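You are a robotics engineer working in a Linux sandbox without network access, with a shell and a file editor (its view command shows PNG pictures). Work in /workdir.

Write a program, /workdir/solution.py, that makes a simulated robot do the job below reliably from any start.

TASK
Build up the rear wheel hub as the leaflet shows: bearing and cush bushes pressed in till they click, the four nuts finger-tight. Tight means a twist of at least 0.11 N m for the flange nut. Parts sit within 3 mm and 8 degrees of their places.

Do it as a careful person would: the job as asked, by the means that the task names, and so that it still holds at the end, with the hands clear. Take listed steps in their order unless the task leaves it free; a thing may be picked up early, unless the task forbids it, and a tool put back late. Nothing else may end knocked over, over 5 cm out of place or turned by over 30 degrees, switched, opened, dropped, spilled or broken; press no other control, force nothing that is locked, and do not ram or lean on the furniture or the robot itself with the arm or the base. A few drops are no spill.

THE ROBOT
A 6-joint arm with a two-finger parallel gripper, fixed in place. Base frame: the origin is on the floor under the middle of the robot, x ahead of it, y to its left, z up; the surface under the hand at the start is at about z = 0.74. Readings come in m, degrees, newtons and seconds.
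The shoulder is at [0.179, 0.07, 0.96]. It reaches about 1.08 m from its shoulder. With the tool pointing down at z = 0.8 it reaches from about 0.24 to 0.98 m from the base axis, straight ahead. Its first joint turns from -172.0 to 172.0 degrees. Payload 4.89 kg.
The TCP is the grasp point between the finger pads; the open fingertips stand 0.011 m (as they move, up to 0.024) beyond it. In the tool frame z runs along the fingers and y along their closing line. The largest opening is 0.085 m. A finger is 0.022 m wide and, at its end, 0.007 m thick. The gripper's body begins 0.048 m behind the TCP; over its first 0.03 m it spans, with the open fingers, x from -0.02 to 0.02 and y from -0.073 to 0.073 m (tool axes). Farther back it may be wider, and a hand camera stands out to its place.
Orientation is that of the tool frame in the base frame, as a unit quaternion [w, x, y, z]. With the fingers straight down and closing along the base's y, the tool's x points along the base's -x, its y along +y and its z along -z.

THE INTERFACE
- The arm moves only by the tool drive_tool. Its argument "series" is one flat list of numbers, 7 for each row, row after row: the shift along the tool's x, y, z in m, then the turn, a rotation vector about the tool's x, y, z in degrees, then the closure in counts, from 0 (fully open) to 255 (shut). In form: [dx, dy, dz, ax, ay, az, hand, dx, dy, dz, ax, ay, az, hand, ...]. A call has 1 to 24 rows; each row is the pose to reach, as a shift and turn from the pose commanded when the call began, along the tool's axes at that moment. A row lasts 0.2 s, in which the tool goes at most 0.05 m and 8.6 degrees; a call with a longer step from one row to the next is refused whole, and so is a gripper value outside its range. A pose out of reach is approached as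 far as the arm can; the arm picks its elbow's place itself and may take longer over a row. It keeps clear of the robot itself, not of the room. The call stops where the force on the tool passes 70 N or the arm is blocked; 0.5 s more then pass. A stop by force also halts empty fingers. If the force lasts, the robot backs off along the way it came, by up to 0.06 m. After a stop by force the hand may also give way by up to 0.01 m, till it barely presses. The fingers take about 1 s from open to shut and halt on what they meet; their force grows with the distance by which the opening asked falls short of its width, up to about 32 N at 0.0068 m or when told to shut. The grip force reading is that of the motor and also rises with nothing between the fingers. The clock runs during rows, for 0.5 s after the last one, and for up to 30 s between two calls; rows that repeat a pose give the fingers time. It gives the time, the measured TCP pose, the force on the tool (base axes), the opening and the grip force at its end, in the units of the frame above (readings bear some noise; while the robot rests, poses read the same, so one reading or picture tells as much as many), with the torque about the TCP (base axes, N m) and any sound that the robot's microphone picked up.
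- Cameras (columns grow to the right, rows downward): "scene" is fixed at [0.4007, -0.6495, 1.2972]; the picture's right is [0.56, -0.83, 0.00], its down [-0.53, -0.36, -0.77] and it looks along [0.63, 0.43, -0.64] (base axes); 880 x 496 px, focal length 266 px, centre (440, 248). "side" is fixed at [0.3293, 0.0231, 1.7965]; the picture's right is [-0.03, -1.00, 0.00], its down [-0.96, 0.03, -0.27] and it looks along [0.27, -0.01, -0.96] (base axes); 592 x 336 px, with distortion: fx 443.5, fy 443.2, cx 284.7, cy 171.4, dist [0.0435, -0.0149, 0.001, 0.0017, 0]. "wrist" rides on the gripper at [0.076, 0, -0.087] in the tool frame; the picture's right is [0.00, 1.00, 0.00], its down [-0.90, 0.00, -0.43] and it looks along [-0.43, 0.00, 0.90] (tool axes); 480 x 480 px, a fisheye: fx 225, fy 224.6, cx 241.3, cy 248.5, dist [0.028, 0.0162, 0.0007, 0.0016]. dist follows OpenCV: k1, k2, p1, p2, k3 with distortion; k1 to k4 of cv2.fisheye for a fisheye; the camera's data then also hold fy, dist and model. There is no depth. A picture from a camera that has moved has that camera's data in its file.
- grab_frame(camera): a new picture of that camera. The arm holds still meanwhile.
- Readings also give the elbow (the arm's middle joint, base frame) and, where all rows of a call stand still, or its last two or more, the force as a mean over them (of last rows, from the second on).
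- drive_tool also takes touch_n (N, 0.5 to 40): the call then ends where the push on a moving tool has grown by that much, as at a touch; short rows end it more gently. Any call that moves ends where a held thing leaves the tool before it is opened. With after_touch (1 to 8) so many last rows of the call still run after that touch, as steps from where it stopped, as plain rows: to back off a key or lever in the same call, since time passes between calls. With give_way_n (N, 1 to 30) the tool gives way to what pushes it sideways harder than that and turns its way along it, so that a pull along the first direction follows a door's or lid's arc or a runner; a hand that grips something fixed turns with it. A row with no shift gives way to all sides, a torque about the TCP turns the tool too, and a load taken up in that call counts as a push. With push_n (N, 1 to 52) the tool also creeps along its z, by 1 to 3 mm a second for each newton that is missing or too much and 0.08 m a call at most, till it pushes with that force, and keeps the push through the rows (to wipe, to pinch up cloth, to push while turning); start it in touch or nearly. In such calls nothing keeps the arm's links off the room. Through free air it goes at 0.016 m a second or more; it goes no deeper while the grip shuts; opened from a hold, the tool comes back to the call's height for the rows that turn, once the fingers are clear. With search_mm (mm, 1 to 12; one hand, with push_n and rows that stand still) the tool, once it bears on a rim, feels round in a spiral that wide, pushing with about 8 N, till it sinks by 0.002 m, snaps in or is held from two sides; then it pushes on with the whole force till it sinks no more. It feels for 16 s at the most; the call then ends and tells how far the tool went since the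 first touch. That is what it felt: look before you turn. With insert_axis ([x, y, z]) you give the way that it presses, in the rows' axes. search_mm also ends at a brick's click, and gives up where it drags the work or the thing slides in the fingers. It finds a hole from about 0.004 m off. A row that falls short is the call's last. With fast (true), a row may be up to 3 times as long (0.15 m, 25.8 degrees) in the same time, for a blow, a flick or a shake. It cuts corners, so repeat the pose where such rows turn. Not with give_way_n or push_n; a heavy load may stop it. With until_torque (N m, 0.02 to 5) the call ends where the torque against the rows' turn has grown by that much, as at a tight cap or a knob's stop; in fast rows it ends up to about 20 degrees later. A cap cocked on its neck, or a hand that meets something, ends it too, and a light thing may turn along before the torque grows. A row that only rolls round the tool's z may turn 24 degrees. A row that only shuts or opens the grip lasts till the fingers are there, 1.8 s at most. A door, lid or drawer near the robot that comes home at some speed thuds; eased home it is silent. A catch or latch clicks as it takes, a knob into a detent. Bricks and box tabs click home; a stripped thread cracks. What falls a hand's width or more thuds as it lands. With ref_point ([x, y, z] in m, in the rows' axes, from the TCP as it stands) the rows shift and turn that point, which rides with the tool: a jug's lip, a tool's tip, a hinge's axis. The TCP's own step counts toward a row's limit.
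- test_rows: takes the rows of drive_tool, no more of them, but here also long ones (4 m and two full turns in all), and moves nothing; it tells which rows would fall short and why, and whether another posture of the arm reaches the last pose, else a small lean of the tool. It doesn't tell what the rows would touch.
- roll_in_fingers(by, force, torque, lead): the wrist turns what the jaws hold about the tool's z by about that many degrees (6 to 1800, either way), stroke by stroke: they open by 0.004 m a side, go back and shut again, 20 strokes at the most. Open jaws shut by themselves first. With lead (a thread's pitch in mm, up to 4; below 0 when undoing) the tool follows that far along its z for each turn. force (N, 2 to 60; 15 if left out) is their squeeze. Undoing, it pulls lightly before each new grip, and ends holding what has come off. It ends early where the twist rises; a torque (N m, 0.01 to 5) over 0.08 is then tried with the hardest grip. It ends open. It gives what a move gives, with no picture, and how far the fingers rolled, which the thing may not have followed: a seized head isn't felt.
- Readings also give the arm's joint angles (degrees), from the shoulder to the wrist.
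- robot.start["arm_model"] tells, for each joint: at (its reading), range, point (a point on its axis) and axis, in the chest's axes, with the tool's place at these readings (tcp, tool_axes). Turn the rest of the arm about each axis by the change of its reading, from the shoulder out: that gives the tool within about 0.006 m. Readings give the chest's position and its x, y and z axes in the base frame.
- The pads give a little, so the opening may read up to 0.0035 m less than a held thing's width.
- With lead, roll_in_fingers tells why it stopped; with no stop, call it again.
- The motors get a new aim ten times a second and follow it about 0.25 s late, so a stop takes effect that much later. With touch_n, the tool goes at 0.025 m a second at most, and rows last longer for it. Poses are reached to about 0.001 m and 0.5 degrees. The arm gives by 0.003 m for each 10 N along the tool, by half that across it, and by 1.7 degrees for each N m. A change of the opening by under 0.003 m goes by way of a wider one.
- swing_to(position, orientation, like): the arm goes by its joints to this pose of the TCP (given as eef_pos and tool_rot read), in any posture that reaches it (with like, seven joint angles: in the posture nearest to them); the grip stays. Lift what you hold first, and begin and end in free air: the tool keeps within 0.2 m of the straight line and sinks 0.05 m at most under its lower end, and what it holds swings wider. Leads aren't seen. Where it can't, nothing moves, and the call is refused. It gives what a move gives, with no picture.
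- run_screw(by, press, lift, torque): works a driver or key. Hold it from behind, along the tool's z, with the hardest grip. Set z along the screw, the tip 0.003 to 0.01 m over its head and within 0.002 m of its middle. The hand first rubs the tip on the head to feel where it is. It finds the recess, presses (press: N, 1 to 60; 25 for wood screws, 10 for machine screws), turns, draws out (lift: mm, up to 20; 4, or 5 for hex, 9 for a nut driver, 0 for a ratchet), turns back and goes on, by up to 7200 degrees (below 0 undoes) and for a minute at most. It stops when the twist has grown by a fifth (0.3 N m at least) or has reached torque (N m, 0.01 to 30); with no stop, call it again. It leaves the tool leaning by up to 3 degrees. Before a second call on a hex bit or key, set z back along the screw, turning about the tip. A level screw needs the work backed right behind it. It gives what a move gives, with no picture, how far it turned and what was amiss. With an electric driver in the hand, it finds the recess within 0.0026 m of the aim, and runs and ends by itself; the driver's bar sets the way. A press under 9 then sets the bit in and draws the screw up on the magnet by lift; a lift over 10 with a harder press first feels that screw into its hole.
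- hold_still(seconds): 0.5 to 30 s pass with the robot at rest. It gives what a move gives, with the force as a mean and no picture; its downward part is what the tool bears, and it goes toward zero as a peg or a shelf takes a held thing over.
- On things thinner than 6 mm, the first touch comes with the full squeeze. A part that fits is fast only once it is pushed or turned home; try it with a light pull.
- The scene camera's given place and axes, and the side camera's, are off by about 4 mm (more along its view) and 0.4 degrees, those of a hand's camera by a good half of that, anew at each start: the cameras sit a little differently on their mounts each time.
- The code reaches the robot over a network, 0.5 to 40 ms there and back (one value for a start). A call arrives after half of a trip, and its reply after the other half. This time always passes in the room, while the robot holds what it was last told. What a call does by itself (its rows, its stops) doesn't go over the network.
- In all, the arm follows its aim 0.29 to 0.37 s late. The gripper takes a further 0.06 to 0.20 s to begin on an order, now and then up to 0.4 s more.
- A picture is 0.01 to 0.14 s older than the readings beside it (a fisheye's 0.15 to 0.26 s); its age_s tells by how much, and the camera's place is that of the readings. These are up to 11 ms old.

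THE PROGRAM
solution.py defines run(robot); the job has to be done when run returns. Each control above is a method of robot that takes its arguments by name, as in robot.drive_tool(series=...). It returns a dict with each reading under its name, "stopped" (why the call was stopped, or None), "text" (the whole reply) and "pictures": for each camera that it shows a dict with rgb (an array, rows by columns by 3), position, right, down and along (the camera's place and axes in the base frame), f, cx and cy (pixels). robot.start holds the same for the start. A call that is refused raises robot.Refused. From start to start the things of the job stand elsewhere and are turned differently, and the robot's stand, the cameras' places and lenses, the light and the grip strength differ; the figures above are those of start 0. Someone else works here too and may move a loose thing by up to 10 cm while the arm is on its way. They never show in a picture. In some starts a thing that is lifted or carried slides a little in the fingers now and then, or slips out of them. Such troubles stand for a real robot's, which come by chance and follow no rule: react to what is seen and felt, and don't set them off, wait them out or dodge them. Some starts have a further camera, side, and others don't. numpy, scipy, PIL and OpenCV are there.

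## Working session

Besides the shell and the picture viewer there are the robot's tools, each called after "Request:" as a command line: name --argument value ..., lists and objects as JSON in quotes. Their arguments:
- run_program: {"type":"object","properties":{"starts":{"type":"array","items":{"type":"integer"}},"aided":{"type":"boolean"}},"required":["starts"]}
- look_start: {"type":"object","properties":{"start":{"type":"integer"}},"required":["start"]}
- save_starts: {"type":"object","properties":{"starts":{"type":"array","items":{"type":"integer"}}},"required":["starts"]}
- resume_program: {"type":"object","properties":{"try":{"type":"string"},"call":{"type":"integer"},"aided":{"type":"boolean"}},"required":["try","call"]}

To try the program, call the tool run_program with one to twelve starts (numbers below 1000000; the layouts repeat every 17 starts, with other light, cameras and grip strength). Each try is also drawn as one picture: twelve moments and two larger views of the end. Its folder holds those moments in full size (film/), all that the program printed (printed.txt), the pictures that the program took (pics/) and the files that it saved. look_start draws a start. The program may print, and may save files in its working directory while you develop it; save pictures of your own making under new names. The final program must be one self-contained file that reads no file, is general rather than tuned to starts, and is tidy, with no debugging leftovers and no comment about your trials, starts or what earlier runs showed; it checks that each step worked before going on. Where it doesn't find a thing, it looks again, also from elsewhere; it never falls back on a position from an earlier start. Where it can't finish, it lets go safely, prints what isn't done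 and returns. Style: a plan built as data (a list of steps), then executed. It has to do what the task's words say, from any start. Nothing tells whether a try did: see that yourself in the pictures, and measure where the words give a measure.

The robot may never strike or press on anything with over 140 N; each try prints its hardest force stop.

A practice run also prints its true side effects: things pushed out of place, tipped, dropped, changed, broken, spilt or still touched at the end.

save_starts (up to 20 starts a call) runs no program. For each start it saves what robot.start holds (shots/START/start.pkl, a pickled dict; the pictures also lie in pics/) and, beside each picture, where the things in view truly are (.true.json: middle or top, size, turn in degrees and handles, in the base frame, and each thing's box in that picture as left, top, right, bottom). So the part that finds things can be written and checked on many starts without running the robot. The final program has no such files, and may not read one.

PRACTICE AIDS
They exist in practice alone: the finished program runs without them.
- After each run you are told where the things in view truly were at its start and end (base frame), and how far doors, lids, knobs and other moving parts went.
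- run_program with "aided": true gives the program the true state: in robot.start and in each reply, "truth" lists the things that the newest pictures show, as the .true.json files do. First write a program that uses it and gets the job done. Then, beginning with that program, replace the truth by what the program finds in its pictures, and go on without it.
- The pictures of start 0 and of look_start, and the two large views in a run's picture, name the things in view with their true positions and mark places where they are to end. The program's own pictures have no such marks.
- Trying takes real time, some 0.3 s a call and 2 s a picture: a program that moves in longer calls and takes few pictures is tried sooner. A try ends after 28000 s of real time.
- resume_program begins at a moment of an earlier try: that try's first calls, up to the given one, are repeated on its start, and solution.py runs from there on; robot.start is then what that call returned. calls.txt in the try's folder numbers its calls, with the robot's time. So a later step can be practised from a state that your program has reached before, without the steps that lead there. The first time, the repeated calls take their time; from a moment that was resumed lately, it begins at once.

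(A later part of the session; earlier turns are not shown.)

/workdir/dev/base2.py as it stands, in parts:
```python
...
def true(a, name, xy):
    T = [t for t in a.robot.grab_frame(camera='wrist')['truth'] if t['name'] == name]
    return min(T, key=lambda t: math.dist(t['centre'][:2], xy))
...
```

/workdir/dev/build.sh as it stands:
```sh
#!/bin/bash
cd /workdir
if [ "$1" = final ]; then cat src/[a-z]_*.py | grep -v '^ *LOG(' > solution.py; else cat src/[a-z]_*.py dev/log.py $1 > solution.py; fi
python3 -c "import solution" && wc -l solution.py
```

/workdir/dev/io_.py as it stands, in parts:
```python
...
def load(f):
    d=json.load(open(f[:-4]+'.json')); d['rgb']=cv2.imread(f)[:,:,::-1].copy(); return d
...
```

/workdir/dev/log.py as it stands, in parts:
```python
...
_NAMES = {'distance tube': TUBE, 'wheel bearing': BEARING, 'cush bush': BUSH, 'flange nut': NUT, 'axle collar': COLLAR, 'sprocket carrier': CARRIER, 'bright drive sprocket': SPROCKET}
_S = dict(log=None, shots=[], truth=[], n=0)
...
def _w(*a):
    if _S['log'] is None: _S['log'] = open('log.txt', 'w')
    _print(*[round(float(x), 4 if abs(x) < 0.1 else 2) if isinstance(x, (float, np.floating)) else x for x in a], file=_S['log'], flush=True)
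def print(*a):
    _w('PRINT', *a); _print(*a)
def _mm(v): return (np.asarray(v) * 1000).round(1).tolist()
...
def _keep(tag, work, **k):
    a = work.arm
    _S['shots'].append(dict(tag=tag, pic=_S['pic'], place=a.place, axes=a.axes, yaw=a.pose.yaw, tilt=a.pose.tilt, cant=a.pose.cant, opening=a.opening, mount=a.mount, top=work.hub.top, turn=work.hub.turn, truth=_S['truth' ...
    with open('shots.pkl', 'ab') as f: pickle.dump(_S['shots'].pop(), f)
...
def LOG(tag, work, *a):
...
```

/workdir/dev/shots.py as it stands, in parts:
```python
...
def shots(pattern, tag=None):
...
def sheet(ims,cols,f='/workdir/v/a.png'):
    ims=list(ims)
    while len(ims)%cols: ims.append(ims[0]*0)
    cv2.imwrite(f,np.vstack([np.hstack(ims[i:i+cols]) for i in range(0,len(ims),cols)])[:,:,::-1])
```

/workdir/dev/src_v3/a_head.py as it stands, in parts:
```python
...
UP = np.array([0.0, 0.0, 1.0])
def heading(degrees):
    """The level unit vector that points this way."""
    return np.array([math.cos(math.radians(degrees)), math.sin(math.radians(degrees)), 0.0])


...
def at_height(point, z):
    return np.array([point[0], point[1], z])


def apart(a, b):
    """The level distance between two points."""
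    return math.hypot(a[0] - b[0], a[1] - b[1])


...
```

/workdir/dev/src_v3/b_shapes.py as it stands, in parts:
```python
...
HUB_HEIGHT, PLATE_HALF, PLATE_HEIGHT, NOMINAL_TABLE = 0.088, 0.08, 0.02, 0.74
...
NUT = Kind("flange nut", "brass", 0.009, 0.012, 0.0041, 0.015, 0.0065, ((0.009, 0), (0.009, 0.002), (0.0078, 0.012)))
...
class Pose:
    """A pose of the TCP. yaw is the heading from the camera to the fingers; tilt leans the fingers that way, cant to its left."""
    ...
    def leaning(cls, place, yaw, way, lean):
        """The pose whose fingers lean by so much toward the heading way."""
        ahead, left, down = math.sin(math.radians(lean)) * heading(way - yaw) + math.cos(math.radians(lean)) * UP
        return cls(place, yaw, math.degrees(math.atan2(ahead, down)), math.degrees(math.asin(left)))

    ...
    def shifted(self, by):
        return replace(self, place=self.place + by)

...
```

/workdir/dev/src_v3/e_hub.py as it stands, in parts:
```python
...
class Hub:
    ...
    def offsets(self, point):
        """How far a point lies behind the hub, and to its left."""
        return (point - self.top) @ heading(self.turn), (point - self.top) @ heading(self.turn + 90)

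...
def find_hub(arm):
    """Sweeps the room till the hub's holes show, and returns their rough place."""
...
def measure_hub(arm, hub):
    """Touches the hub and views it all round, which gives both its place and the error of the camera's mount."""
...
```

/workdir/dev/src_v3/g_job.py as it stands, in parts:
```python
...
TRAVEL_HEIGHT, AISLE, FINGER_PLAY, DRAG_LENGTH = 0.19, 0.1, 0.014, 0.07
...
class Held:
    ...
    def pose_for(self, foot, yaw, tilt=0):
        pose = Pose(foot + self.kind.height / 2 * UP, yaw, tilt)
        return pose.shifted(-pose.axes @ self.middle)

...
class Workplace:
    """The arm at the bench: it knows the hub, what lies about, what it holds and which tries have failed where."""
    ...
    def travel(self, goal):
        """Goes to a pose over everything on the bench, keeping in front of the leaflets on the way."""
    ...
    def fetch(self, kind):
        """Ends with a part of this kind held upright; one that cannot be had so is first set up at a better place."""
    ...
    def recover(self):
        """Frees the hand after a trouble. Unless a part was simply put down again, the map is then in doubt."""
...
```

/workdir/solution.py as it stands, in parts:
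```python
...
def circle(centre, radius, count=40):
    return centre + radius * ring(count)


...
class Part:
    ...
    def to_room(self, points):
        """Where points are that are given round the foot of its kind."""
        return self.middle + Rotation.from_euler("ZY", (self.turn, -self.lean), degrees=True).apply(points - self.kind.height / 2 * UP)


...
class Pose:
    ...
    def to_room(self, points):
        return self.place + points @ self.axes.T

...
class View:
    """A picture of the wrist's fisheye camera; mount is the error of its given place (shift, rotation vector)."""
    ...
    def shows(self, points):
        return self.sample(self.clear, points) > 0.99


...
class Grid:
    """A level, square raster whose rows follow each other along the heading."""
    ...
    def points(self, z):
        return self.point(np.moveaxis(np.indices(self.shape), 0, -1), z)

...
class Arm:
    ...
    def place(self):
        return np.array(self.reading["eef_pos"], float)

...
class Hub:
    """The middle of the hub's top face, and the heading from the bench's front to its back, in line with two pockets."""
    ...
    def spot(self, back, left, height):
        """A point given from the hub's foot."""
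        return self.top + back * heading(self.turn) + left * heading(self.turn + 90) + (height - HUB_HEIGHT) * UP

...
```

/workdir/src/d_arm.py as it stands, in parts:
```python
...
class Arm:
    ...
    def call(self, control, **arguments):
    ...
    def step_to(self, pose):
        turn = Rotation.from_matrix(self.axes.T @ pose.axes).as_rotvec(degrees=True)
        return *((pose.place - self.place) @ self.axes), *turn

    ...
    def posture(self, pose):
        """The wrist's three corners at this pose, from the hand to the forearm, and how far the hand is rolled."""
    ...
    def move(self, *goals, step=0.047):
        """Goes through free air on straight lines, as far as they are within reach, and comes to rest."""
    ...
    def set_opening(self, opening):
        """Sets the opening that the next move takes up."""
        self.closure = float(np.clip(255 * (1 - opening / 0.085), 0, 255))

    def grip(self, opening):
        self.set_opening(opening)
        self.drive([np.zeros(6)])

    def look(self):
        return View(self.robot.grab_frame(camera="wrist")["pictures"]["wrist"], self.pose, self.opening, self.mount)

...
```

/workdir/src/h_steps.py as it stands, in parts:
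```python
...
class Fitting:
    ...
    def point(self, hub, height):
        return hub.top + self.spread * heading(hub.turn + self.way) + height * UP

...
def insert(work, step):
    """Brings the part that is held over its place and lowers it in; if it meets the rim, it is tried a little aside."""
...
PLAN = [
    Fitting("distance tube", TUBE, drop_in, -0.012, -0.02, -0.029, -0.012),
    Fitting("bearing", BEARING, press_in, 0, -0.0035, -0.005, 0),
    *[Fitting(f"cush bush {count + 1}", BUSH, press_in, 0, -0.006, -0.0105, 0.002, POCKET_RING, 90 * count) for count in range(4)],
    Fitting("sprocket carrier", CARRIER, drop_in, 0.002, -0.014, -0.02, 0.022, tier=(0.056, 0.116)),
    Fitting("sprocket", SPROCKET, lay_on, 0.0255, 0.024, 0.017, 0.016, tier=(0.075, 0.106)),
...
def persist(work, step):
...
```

```bash
cd /workdir; cat runs/040*/log.txt | cut -c1-1500
```

```text
OK [-223.  -55.    0.] [ 0.4026 -0.3737  0.808 ] [-76.1, 47.1, 0.0, 147.1, 244.5, 63.4, 159.6]
FAIL [-223.  -55.    0.] the arm was stopped: it fell short Pose(place=array([ 0.4025, -0.3737,  0.808 ]), yaw=np.float64(-223.0367468123713), tilt=np.float64(-55.043458275423205), cant=np.float64(-0.0650191269334131)) [-76.1, 47.1, 0.0, 147.1, 244.5, 63.4, 159.6] ["out of reach, approached as far as the arm can: row 1 (row 1: the arm would meet the robot's body; short by 0.032 m and 0.0 degrees)"]
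OK [-223.  -55.    0.] [ 0.4062 -0.3742  0.9114] [-75.4, 20.4, 0.0, 149.3, 220.2, 63.9, 160.1]
OK [-229.    0.    0.] [ 0.3181 -0.4085  0.8331] [-73.9, 14.6, 0.0, 124.5, 139.1, 89.9, 155.4]
FAIL [-228.  -48.    0.] the arm was stopped: it fell short Pose(place=array([ 0.2816, -0.3665,  0.9267]), yaw=np.float64(-227.424505154189), tilt=np.float64(-47.64919849052399), cant=np.float64(0.6151260521244079)) [-98.1, -5.2, 0.0, 159.0, 189.1, 55.5, 140.8] ["out of reach, approached as far as the arm can: row 13 (row 13: the arm would meet the robot's body; short by 0.04 m and 0.0 degrees)"]
FAIL [-228.  -48.    0.] the arm was stopped: it fell short Pose(place=array([ 0.2816, -0.3665,  0.9267]), yaw=np.float64(-227.424505154189), tilt=np.float64(-47.64919849052399), cant=np.float64(0.6151260521244079)) [-98.1, -5.2, 0.0, 159.0, 189.1, 55.5, 140.8] ["out of reach, approached as far as the arm can: row 1 (row 1: the arm would meet the robot's body; short by 0.046 m and 0.0 degrees)"]
OK [-228.  -48.    0.] [ 0.2816 -0.3665  0.9267] [-98.1, -5.2, 0.0, 159.0, 189.1, 55.5, 140.8]
{'stopped': None, 'text': "would fall short: row 1 (row 1: the arm would meet the robot's body; short by 0.154 m and 0.0 degrees; no clear posture reaches the last pose from here; it does with the tool turned by [6.0, 25.0, -16.0] degrees about the base axes)", 'would fall short': "row 1 (row 1: the arm would meet the robot's body; short by 0.154 m and 0.0 degrees; no clear posture reaches the last pose from here; it does with the tool turned by [6.0, 25.0, -16.0] degrees about the base axes)"}
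```

```bash
cd /workdir; cat > dev/x.py <<'E'

def run(robot):
    work = Workplace(robot); arm = work.arm
    for way in (-45, 0, 35):
        arm.move(Pose(at_height(0.55 * heading(way), 1.05), way))
        for lean, side in ((0, 0), (25, 0), (45, 0), (60, 0), (45, 45), (45, -45), (45, 90), (45, -90)):
            for z in (0.77, 0.93):
                def pose(r): return Pose.leaning(at_height(r * heading(way), z), way, way + side, lean)
                def ok(r):
                    t = robot.test_rows(series=[float(x) for p in (pose(0.7).shifted(0.1 * UP), pose(0.7), pose(r)) for x in (*arm.step_to(p), 0)])
                    return 'would fall short' not in t['text'], t['text']
                lo, hi, why = 0.15, 0.7, ''
                for _ in range(6):
                    good, text = ok((lo + hi) / 2)
                    if good: hi = (lo + hi) / 2
                    else: lo = (lo + hi) / 2; why = text
                c = arm.posture(pose(hi))[0]
                _w(way, lean, side, z, 'r', hi, 'corners r', np.hypot(c[:, 0], c[:, 1]).round(3), 'z', c[:, 2].round(3), 'x', c[:, 0].round(3), 'y', c[:, 1].round(3), why[30:75])
E
dev/build.sh dev/x.py
```

```text
1433 solution.py
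```

Request:
run_program --starts '[107]'

```text
start 107: the program ran to its end; ended at 14 s after 291 calls; force stops 0; side effects: none; picture: runs/041_start107/film.png
truly, at the start (base frame, m): distance tube middle [0.523, -0.625, 0.762], turned -41.0 degrees; sprocket carrier middle [0.363, -0.562, 0.761], turned -38.0 degrees; bright drive sprocket middle [0.723, -0.327, 0.757], turned -132.0 degrees; axle collar middle [0.189, -0.639, 0.75], turned -82.0 degrees; wheel bearing middle [0.376, -0.708, 0.746], turned 55.0 degrees; cush bush middle [0.41, -0.379, 0.752], turned -94.0 degrees; cush bush middle [0.581, -0.283, 0.752], turned 121.0 degrees; cush bush middle [0.324, -0.295, 0.752], turned 110.0 degrees; cush bush middle [0.284, -0.637, 0.752], turned -81.0 degrees; flange nut middle [0.698, -0.492, 0.746], turned 126.0 degrees; flange nut middle [0.461, -0.315, 0.746], turned 37.0 degrees; flange nut middle [0.453, -0.504, 0.746], turned 46.0 degrees; flange nut middle [0.449, -0.417, 0.746], turned -40.0 degrees; red-ringed bright gear middle [0.117, -0.746, 0.748], turned -135.0 degrees; yellow-ringed dark gear middle [0.06, -0.803, 0.748], turned -135.0 degrees; blue-ringed dark gear middle [0.18, -0.81, 0.748], turned -135.0 degrees
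truly, at the end (base frame, m): distance tube middle [0.523, -0.625, 0.762], turned -41.0 degrees; sprocket carrier middle [0.363, -0.562, 0.761], turned -38.0 degrees; bright drive sprocket middle [0.723, -0.327, 0.757], turned -132.0 degrees; axle collar middle [0.189, -0.639, 0.75], turned -82.0 degrees; wheel bearing middle [0.376, -0.708, 0.746], turned 55.0 degrees; cush bush middle [0.41, -0.379, 0.752], turned -94.0 degrees; cush bush middle [0.581, -0.283, 0.752], turned 121.0 degrees; cush bush middle [0.324, -0.295, 0.752], turned 110.0 degrees; cush bush middle [0.284, -0.637, 0.752], turned -81.0 degrees; flange nut middle [0.698, -0.492, 0.746], turned 126.0 degrees; flange nut middle [0.461, -0.315, 0.746], turned 37.0 degrees; flange nut middle [0.453, -0.504, 0.746], turned 46.0 degrees; flange nut middle [0.449, -0.417, 0.746], turned -40.0 degrees
```

```bash
cd /workdir; cat runs/041*/log.txt | cut -c1-200
```

```text
-45 0 0 0.77 r 0.31 corners r [0.313 0.242 0.159] z [1.012 1.012 1.012] x [0.222 0.209 0.077] y [-0.222 -0.122 -0.139] : the arm would meet the robot's body; short 
-45 0 0 0.93 r 0.24 corners r [0.245 0.199 0.078] z [1.172 1.172 1.172] x [0.173 0.185 0.053] y [-0.173 -0.074 -0.058] : the arm would meet the robot's body; short 
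-45 25 0 0.77 r 0.42 corners r [0.323 0.254 0.176] z [0.989 0.954 0.954] x [0.228 0.214 0.083] y [-0.228 -0.136 -0.155] : the arm would meet the robot's body; short 
-45 25 0 0.93 r 0.31 corners r [0.211 0.19  0.057] z [1.149 1.129 1.129] x [0.149 0.181 0.055] y [-0.149 -0.057 -0.013] : the arm would meet the robot's body; short 
-45 45 0 0.77 r 0.49 corners r [0.314 0.257 0.18 ] z [0.941 0.879 0.879] x [0.222 0.212 0.08 ] y [-0.222 -0.144 -0.161] : the arm would meet the robot's body; short 
-45 45 0 0.93 r 0.46 corners r [0.288 0.235 0.147] z [1.101 1.041 1.041] x [0.204 0.2   0.067] y [-0.204 -0.124 -0.131] : the arm would meet the robot's body; short 
-45 60 0 0.77 r 0.62 corners r [0.413 0.366 0.317] z [0.891 0.807 0.807] x [0.292 0.276 0.149] y [-0.292 -0.24  -0.28 ] : the arm would meet the robot's body; short 
-45 60 0 0.93 r 0.49 corners r [0.284 0.242 0.159] z [1.051 0.972 0.972] x [0.201 0.199 0.066] y [-0.201 -0.139 -0.144] : the arm would meet the robot's body; short 
-45 45 45 0.77 r 0.4 corners r [0.303 0.237 0.152] z [0.941 0.97  0.97 ] x [0.111 0.14  0.013] y [-0.282 -0.191 -0.151] : the arm would meet the robot's body; short 
-45 45 45 0.93 r 0.31 corners r [0.227 0.188 0.072] z [1.101 1.155 1.155] x [0.05  0.104 0.001] y [-0.222 -0.156 -0.072] : the arm would meet the robot's body; short 
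-45 45 -45 0.77 r 0.42 corners r [0.327 0.267 0.201] z [0.941 0.877 0.877] x [0.301 0.259 0.147] y [-0.129 -0.065 -0.137] : the arm would meet the robot's body; short 
-45 45 -45 0.93 r 0.4 corners r [0.303 0.247 0.173] z [1.101 1.036 1.036] x [0.282 0.243 0.129] y [-0.111 -0.046 -0.115] : the arm would meet the robot's body; short 
-45 45 90 0.77 r 0.31 corners r [0.357 0.296 0.234] z [0.941 1.007 1.007] x [ 0.101  0.121 -0.007] y [-0.343 -0.27  -0.234] : the arm would meet the robot's body; short 
-45 45 90 0.93 r 0.31 corners r [0.357 0.296 0.234] z [1.101 1.167 1.167] x [ 0.101  0.121 -0.007] y [-0.343 -0.27  -0.234] : the arm would meet the robot's body; short 
-45 45 -90 0.77 r 0.3 corners r [0.342 0.261 0.198] z [0.941 0.939 0.939] x [0.33  0.261 0.165] y [-0.088 -0.016 -0.109] : the arm would meet the robot's body; short 
-45 45 -90 0.93 r 0.21 corners r [0.271 0.206 0.114] z [1.101 1.099 1.099] x [0.27  0.201 0.104] y [-0.028  0.045 -0.047] : the arm would meet the robot's body; short 
0 0 0 0.77 r 0.34 corners r [0.339 0.256 0.2  ] z [1.012 1.012 1.012] x [0.339 0.251 0.188] y [ 0.     0.048 -0.069] : the arm would meet the robot's body; short 
0 0 0 0.93 r 0.26 corners r [0.262 0.198 0.105] z [1.172 1.172 1.172] x [0.262 0.187 0.099] y [ 0.     0.066 -0.034] : the arm would meet the robot's body; short 
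0 25 0 0.77 r 0.44 corners r [0.34  0.262 0.209] z [0.989 0.951 0.951] x [0.34  0.259 0.195] y [ 0.     0.044 -0.073] : the arm would meet the robot's body; short 
0 25 0 0.93 r 0.34 corners r [0.237 0.188 0.075] z [1.149 1.12  1.12 ] x [0.237 0.174 0.074] y [ 0.     0.072 -0.016] : the arm would meet the robot's body; short 
0 45 0 0.77 r 0.5 corners r [0.331 0.268 0.215] z [0.941 0.875 0.875] x [0.331 0.266 0.2  ] y [ 0.     0.037 -0.079] : the arm would meet the robot's body; short 
0 45 0 0.93 r 0.48 corners r [0.305 0.245 0.183] z [1.101 1.037 1.037] x [0.305 0.241 0.169] y [ 0.     0.041 -0.07 ] : the arm would meet the robot's body; short 
0 60 0 0.77 r 0.55 corners r [0.344 0.297 0.251] z [0.891 0.807 0.807] x [0.344 0.296 0.234] y [ 0.     0.026 -0.092] : the arm would meet the robot's body; short 
0 60 0 0.93 r 0.51 corners r [0.301 0.256 0.197] z [1.051 0.969 0.969] x [0.301 0.254 0.181] y [ 0.     0.031 -0.08 ] : the arm would meet the robot's body; short 
0 45 45 0.77 r 0.44 corners r [0.343 0.264 0.199] z [0.941 0.954 0.954] x [0.321 0.261 0.155] y [-0.121 -0.042 -0.124] : the arm would meet the robot's body; short 
0 45 45 0.93 r 0.36 corners r [0.272 0.216 0.118] z [1.101 1.141 1.141] x [0.244 0.213 0.088] y [-0.121 -0.034 -0.079] : the arm would meet the robot's body; short 
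0 45 -45 0.77 r 0.43 corners r [0.335 0.264 0.226] z [0.941 0.882 0.882] x [0.313 0.232 0.226] y [ 0.121  0.125 -0.008] : the arm would meet the robot's body; short 
0 45 -45 0.93 r 0.4 corners r [0.303 0.235 0.191] z [1.101 1.041 1.041] x [0.278 0.198 0.191] y [ 0.121  0.125 -0.007] : the arm would meet the robot's body; short 
0 45 90 0.77 r 0.24 corners r [0.298 0.247 0.168] z [0.941 1.011 1.011] x [0.245 0.226 0.097] y [-0.171 -0.102 -0.137] : the arm would meet the robot's body; short 
0 45 90 0.93 r 0.29 corners r [0.335 0.276 0.21 ] z [1.101 1.168 1.168] x [0.288 0.256 0.136] y [-0.171 -0.104 -0.161] : the arm would meet the robot's body; short 
0 45 -90 0.77 r 0.29 corners r [0.335 0.245 0.212] z [0.941 0.957 0.957] x [0.288 0.19  0.211] y [0.171 0.156 0.024] : the arm would meet the robot's body; short 
0 45 -90 0.93 r 0.22 corners r [0.278 0.194 0.153] z [1.101 1.122 1.122] x [0.219 0.123 0.152] y [0.171 0.15  0.02 ] : the arm would meet the robot's body; short 
35 0 0 0.77 r 0.32 corners r [0.322 0.232 0.199] z [1.012 1.012 1.012] x [0.264 0.166 0.197] y [0.185 0.162 0.032] : the arm would meet the robot's body; short 
35 0 0 0.93 r 0.24 corners r [0.236 0.163 0.096] z [1.172 1.172 1.172] x [0.193 0.093 0.096] y [0.135 0.134 0.001] : the arm would meet the robot's body; short 
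35 25 0 0.77 r 0.42 corners r [0.323 0.24  0.209] z [0.989 0.95  0.95 ] x [0.264 0.175 0.206] y [0.185 0.164 0.035] : the arm would meet the robot's body; short 
35 25 0 0.93 r 0.32 corners r [0.22  0.157 0.078] z [1.149 1.115 1.115] x [0.18  0.086 0.078] y [ 0.126  0.132 -0.001] : the arm would meet the robot's body; short 
35 45 0 0.77 r 0.49 corners r [0.314 0.248 0.217] z [0.941 0.873 0.873] x [0.257 0.186 0.214] y [0.18  0.164 0.034] : the arm would meet the robot's body; short 
35 45 0 0.93 r 0.47 corners r [0.297 0.231 0.197] z [1.101 1.034 1.034] x [0.243 0.171 0.195] y [0.17  0.156 0.026] : the arm would meet the robot's body; short 
35 60 0 0.77 r 0.52 corners r [0.31  0.262 0.233] z [0.891 0.806 0.806] x [0.254 0.202 0.23 ] y [0.178 0.167 0.037] : the arm would meet the robot's body; short 
35 60 0 0.93 r 0.49 corners r [0.284 0.237 0.202] z [1.051 0.967 0.967] x [0.233 0.18  0.201] y [0.163 0.154 0.023] : the arm would meet the robot's body; short 
35 45 45 0.77 r 0.44 corners r [0.343 0.256 0.212] z [0.941 0.942 0.942] x [0.333 0.234 0.21 ] y [ 0.085  0.103 -0.028] : the arm would meet the robot's body; short 
35 45 45 0.93 r 0.36 corners r [0.272 0.203 0.127] z [1.101 1.13  1.13 ] x [0.269 0.184 0.123] y [ 0.041  0.085 -0.033] : the arm would meet the robot's body; short 
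35 45 -45 0.77 r 0.4 corners r [0.303 0.225 0.208] z [0.941 0.887 0.887] x [0.159 0.094 0.181] y [0.259 0.204 0.103] : the arm would meet the robot's body; short 
35 45 -45 0.93 r 0.36 corners r [0.265 0.187 0.167] z [1.101 1.048 1.048] x [0.123 0.06  0.148] y [0.234 0.178 0.078] : the arm would meet the robot's body; short 
35 45 90 0.77 r 0.27 corners r [0.32  0.258 0.204] z [0.941 1.007 1.007] x [0.32  0.253 0.192] y [ 0.015  0.049 -0.069] : the arm would meet the robot's body; short 
35 45 90 0.93 r 0.27 corners r [0.32  0.258 0.204] z [1.101 1.167 1.167] x [0.32  0.253 0.192] y [ 0.015  0.049 -0.069] : the arm would meet the robot's body; short 
35 45 -90 0.77 r 0.24 corners r [0.298 0.209 0.197] z [0.941 0.971 0.971] x [0.102 0.045 0.152] y [0.28  0.204 0.125] : the arm would meet the robot's body; short 
35 45 -90 0.93 r 0.3 corners r [0.342 0.25  0.239] z [1.101 1.127 1.127] x [0.144 0.083 0.185] y [0.31  0.236 0.151] : the arm would meet the robot's body; short 
```

```bash
cd /workdir; grep -h " 180\b" runs/*/log.txt | grep -i "true\|trouble\|end" | cut -c1-200 | head -20; python3 - <<'E'
import sys; sys.path.insert(0,'dev')
from shots import *
from collections import Counter
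C=Counter()
for s in shots('03[0-7]*'):
    for t in s['truth']:
        if t['tilt']>10: C[t['name'],round(t['tilt']/10)*10]+=1; ex=t
print(C); print(ex)
E
```

```text
  180 #102 inhand opening 0.036 true-thought [-0.5, 0.0, -0.2] turn -0.0 tilt 4
  180 #95 trouble clicks 0 []
 1087 #570 inspect axle collar -> axle collar 0.83 yaw/tilt 21 0 0 at [0.5593 0.1733] turn 0.0 0 | true axle collar [0.3, 0.3] 180.0 0
  180 #110 bore 0.0 true [-0.7, 0.7, -0.0] tilt 0
Counter({('axle collar', 90): 95, ('bright drive sprocket', 30): 1})
{'name': 'bright drive sprocket', 'centre': [0.353, -0.466, 0.775], 'size': [0.146, 0.146, 0.006], 'yaw': -148.0, 'tilt': 26, 'foot_top_z': [0.733, 0.817]}
```

```bash
cd /workdir; dev/build.sh; cat > dev/t24.py <<'E'
import sys; sys.path.insert(0,'dev'); sys.path.insert(0,'.')
from shots import *
import solution as L
s=shots('037_start110')[0]; pic0=s['pic']
def fake(pose,opening):
    p=dict(pic0); ax=pose.axes
    p['position']=pose.to_room(L.CAMERA_PLACE); p['right']=ax@[0,1,0]; p['down']=ax@[-0.9,0,-0.43]; p['along']=ax@[-0.43,0,0.9]
    return L.View(p,pose,opening,np.zeros(6))
hub=L.Hub(np.array([0,0,0.088]),0)
g=L.Grid((0,0),0.42,0.003); P=g.points(0.02); R=np.hypot(P[...,0],P[...,1]); P[...,2]=np.where(R<0.073,0.11,0.028)
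def cover(poses,opening):
    n=0
    for b,l,h,y,t in poses:
        v=fake(L.Pose(hub.spot(b,l,h),y,t),opening)
        f=((0.104-P[...,2])/(v.place[2]-P[...,2]))[...,None]
        hid=np.zeros(R.shape,bool)
        for k in (0.3,0.6,1):
            q=P+k*f*(v.place-P); hid|=(np.hypot(q[...,0],q[...,1])<0.073)&(R>0.073)
        n=n+(v.shows(P)&~hid)
    im=np.array([[0,0,0],[200,40,40],[220,200,40],[60,200,60],[60,120,255],[255,255,255],[255,255,255]],np.uint8)[n][::-1,::-1].copy()
    for r in (0.073,0.113,0.3): cv2.circle(im,(140,140),int(r/0.003),(255,255,255))
    return im
sets=[([(-0.05,0.05,0.21,-45,0),(-0.05,-0.05,0.21,45,0),(0.06,0.05,0.21,-100,0),(0.06,-0.05,0.21,100,0)],0.085),
([(-0.05,0.13,0.21,0,0),(-0.05,-0.13,0.21,0,0),(0.08,0.05,0.21,-90,0),(0.08,-0.05,0.21,90,0)],0.085),
([(-0.05,0.13,0.21,0,0),(-0.05,-0.13,0.21,0,0),(0.08,0.05,0.21,-90,0),(0.08,-0.05,0.21,90,0)],0.0),
([(-0.03,0.12,0.21,0,0),(-0.03,-0.12,0.21,0,0),(0.1,0.14,0.21,0,0),(0.1,-0.14,0.21,0,0)],0.085),
([(-0.03,0.12,0.21,0,0),(-0.03,-0.12,0.21,0,0),(0.1,0.14,0.21,0,0),(0.1,-0.14,0.21,0,0)],0.0),
([(-0.04,0.11,0.21,0,0),(-0.04,-0.11,0.21,0,0),(0.1,0.11,0.21,-30,0),(0.1,-0.11,0.21,30,0)],0.0),
]
sheet([cv2.resize(cover(*s),None,fx=1.5,fy=1.5,interpolation=0) for s in sets],3)
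import glob,json
for d in sorted(glob.glob('shots/*'),key=lambda d:int(d.split('/')[1]))[:17]:
    T={}
    for f in glob.glob(d+'/pics/*.true.json'):
        j=json.load(open(f)); j=j if isinstance(j,list) else j.get('things',j)
        for t in j: T[t['name']]=t
    print(d,[ (k,v['centre']) for k,v in T.items() if 'sprocket' in k or 'hub' in k])
E
python3 dev/t24.py 2>&1 | cut -c1-220 | tail -18
```

```text
1415 solution.py
shots/0 [('sprocket carrier', [0.508, -0.167, 0.761]), ('bright drive sprocket', [0.653, 0.28, 0.757])]
shots/1 [('sprocket carrier', [0.39, -0.728, 0.761]), ('bright drive sprocket', [0.546, -0.267, 0.757]), ('sprocket board', [0.546, -0.267, 0.747])]
shots/2 [('sprocket carrier', [0.885, -0.234, 0.761]), ('bright drive sprocket', [0.708, 0.207, 0.757])]
shots/3 [('sprocket carrier', [0.427, -0.629, 0.761]), ('bright drive sprocket', [0.661, -0.298, 0.757])]
shots/4 [('sprocket carrier', [0.238, -0.731, 0.761]), ('bright drive sprocket', [0.545, -0.441, 0.757]), ('sprocket board', [0.545, -0.441, 0.747])]
shots/5 [('sprocket carrier', [0.363, -0.562, 0.761]), ('bright drive sprocket', [0.723, -0.327, 0.757])]
shots/6 [('sprocket carrier', [0.362, -0.779, 0.761]), ('bright drive sprocket', [0.544, -0.345, 0.757])]
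shots/7 [('sprocket carrier', [0.368, -0.754, 0.761]), ('bright drive sprocket', [0.562, -0.356, 0.757]), ('sprocket board', [0.562, -0.356, 0.747])]
shots/8 [('sprocket carrier', [0.428, -0.77, 0.761]), ('bright drive sprocket', [0.638, -0.397, 0.757])]
shots/9 [('sprocket carrier', [0.736, -0.247, 0.761]), ('bright drive sprocket', [0.545, 0.137, 0.757])]
shots/10 [('sprocket carrier', [0.358, -0.861, 0.761]), ('bright drive sprocket', [0.662, -0.496, 0.757])]
shots/11 [('sprocket carrier', [0.939, 0.215, 0.761]), ('bright drive sprocket', [0.517, 0.397, 0.757])]
shots/12 [('sprocket carrier', [0.847, -0.154, 0.761]), ('bright drive sprocket', [0.701, 0.246, 0.757]), ('sprocket board', [0.701, 0.246, 0.747])]
shots/13 [('sprocket carrier', [0.499, -0.703, 0.761]), ('bright drive sprocket', [0.675, -0.343, 0.757]), ('sprocket board', [0.675, -0.343, 0.747])]
shots/14 [('sprocket carrier', [0.357, -0.683, 0.761]), ('bright drive sprocket', [0.623, -0.325, 0.757]), ('sprocket board', [0.623, -0.325, 0.747])]
shots/15 [('sprocket carrier', [0.44, -0.765, 0.761]), ('bright drive sprocket', [0.74, -0.382, 0.757])]
shots/16 [('sprocket carrier', [0.799, 0.335, 0.761]), ('bright drive sprocket', [0.249, 0.52, 0.757]), ('sprocket board', [0.249, 0.52, 0.747]), ('hub leaflet', [0.632, 0.69, 0.873])]
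```

View /workdir/v/a.png

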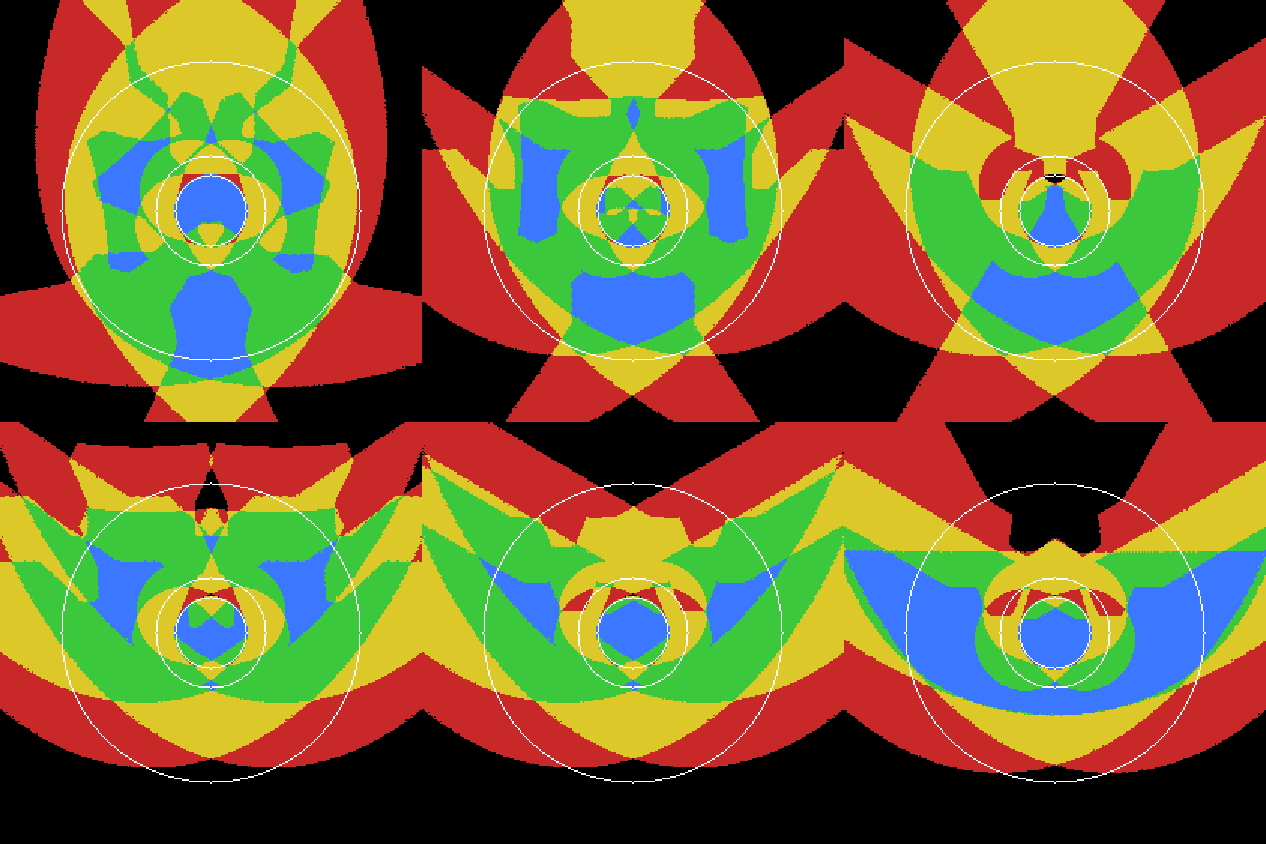

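```bash
cd /workdir; python3 - <<'E'
import re
s=open('dev/t24.py').read()
i=s.index('sets=['); j=s.index('sheet([')
s=s[:i]+'''def sym(*p): return ([q for b,l,h,y in p for q in ((b,l,h,y,0),(b,-l,h,-y,0))],0.085)
sets=[sym((-0.04,0.08,0.21,-25),(0.08,0.08,0.21,-70)),sym((-0.04,0.08,0.21,-25),(0.09,0.09,0.21,-50)),sym((-0.02,0.06,0.2,-20),(0.09,0.1,0.21,-55)),
sym((-0.03,0.06,0.2,-20),(0.08,0.12,0.22,-70)),sym((-0.03,0.05,0.2,-10),(0.1,0.1,0.2,-40)),sym((-0.03,0.05,0.2,-20),(0.09,0.06,0.2,-60))]
'''+s[j:s.index('import glob,json')]
open('dev/t24.py','w').write(s)
E
python3 dev/t24.py
```

```text
(no output)
```

View /workdir/v/a.png

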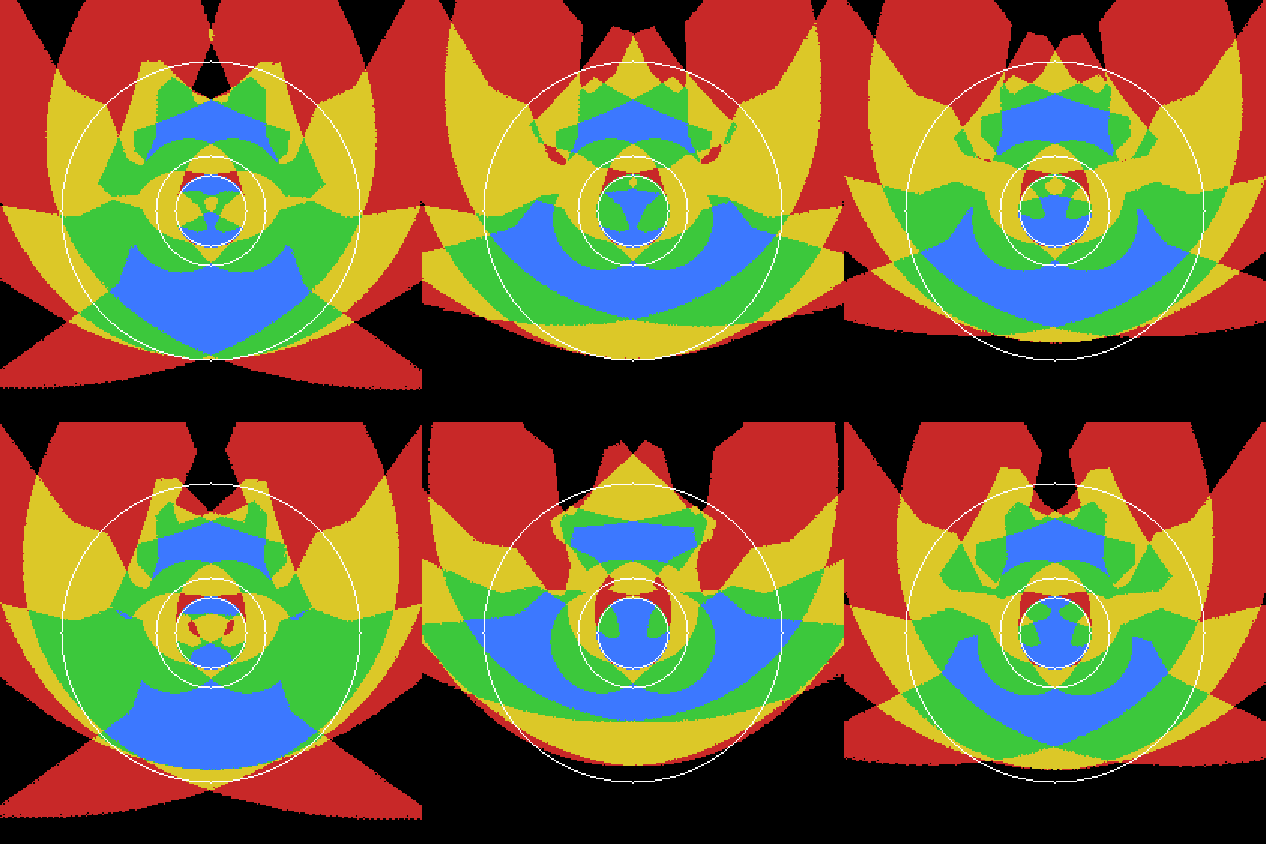

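```bash
cd /workdir; cp -r src dev/src_v4; cat > dev/x3.py <<'E'

LOOK = ((0.09, 0.06, -65), (-0.03, 0.05, -20), (-0.03, -0.05, 20), (0.09, -0.06, 65))
def lookout(work, tag, **k):
    work.arm.set_opening(0.085)
    for i, (b, l, y) in enumerate(LOOK):
        work.travel(Pose(work.hub.spot(b, l, 0.2), work.hub.turn + y)); work.arm.look(); _keep(tag, work, i=i, **k)
def force_drop(work, step, rng, low, span=0.1):
    arm, held, hub = work.arm, work.held, work.hub
    top = max(h for r, h in work.tiers)
    goal = held.pose_for(step.point(hub, top - HUB_HEIGHT + 0.018), hub.turn)
    if not low: goal = Pose(at_height(goal.place, hub.table + 0.19), goal.yaw)
    start = Pose(at_height(arm.place, goal.place[2]), arm.pose.yaw)
    arm.move(start); start = start.shifted(-max(0, hub.offsets(start.place)[0] - AISLE) * heading(hub.turn))
    start = Pose(start.place, goal.yaw); arm.move(start)
    way = goal.place - start.place; L = np.linalg.norm(way); d = rng.uniform(0, min(span, L - 0.02))
    n = int((L - d) / 0.04) + 1
    pts = [start.place + way / L * min(L, (L - d) * i / n) for i in range(1, n + 2)]
    robot_rows = [float(x) for i, p in enumerate(pts) for x in (*arm.step_to(Pose(p, goal.yaw)), 255 if i < n - 1 else 255 * (1 - (held.kind.width + 0.02) / 0.085))]
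    arm.call('drive_tool', series=robot_rows); arm.grip(held.kind.width + 0.02)
    at = start.place + way / L * (L - d)
    work.held = None; arm.call('hold_still', seconds=1.5)
    arm.move(arm.pose.shifted(0.04 * UP))
    return at
def run(robot):
    work = Workplace(robot); LOG('begin', work)
    seed = int(abs(robot.start['eef_pos'][0] * 1e4 + robot.start['pictures']['wrist']['rgb'].sum())) % 100000
    rng = np.random.default_rng(seed)
    work.hub = measure_hub(work.arm, find_hub(work.arm))
    assembled = MODE(robot)
    for step in PLAN[:8] * assembled: persist(work, step)
    lookout(work, 'look', n=0)
    for n, step in enumerate(PLAN[8:12] + PLAN[13:14] if assembled else PLAN[:6] + PLAN[8:9] + PLAN[6:8]):
        try:
            before = {(t['name'], tuple(t['centre'])) for t in _S['truth']}
            work.fetch(step.kind); low = rng.random() < 0.6
            at = force_drop(work, step, rng, low, 0.1 if assembled or step.kind is not NUT else 0.3)
        except Trouble as t:
            _w('trouble', t); work.recover(); at = work.arm.place; low = None
        lookout(work, 'look', n=n + 1, kind=step.kind.name, at=at, low=low)
        T = min([t for t in _S['truth'] if _NAMES.get(t['name']) is step.kind and (t['name'], tuple(t['centre'])) not in before], key=lambda t: apart(t['centre'], at), default=None)
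        _w('RESULT', step.kind.name, 'low', low, 'at', _mm(work.hub.offsets(at)), '->', T and (_mm(work.hub.offsets(np.array(T['centre']))), round((T['centre'][2] - work.hub.table) * 1000), T['tilt']))
        if T and T['centre'][2] < 0.77: work.in_doubt = False
def MODE(robot):
    return int(robot.start['pictures']['wrist']['rgb'].sum()) % 2
E
dev/build.sh dev/x3.py
```

```text
1459 solution.py
```

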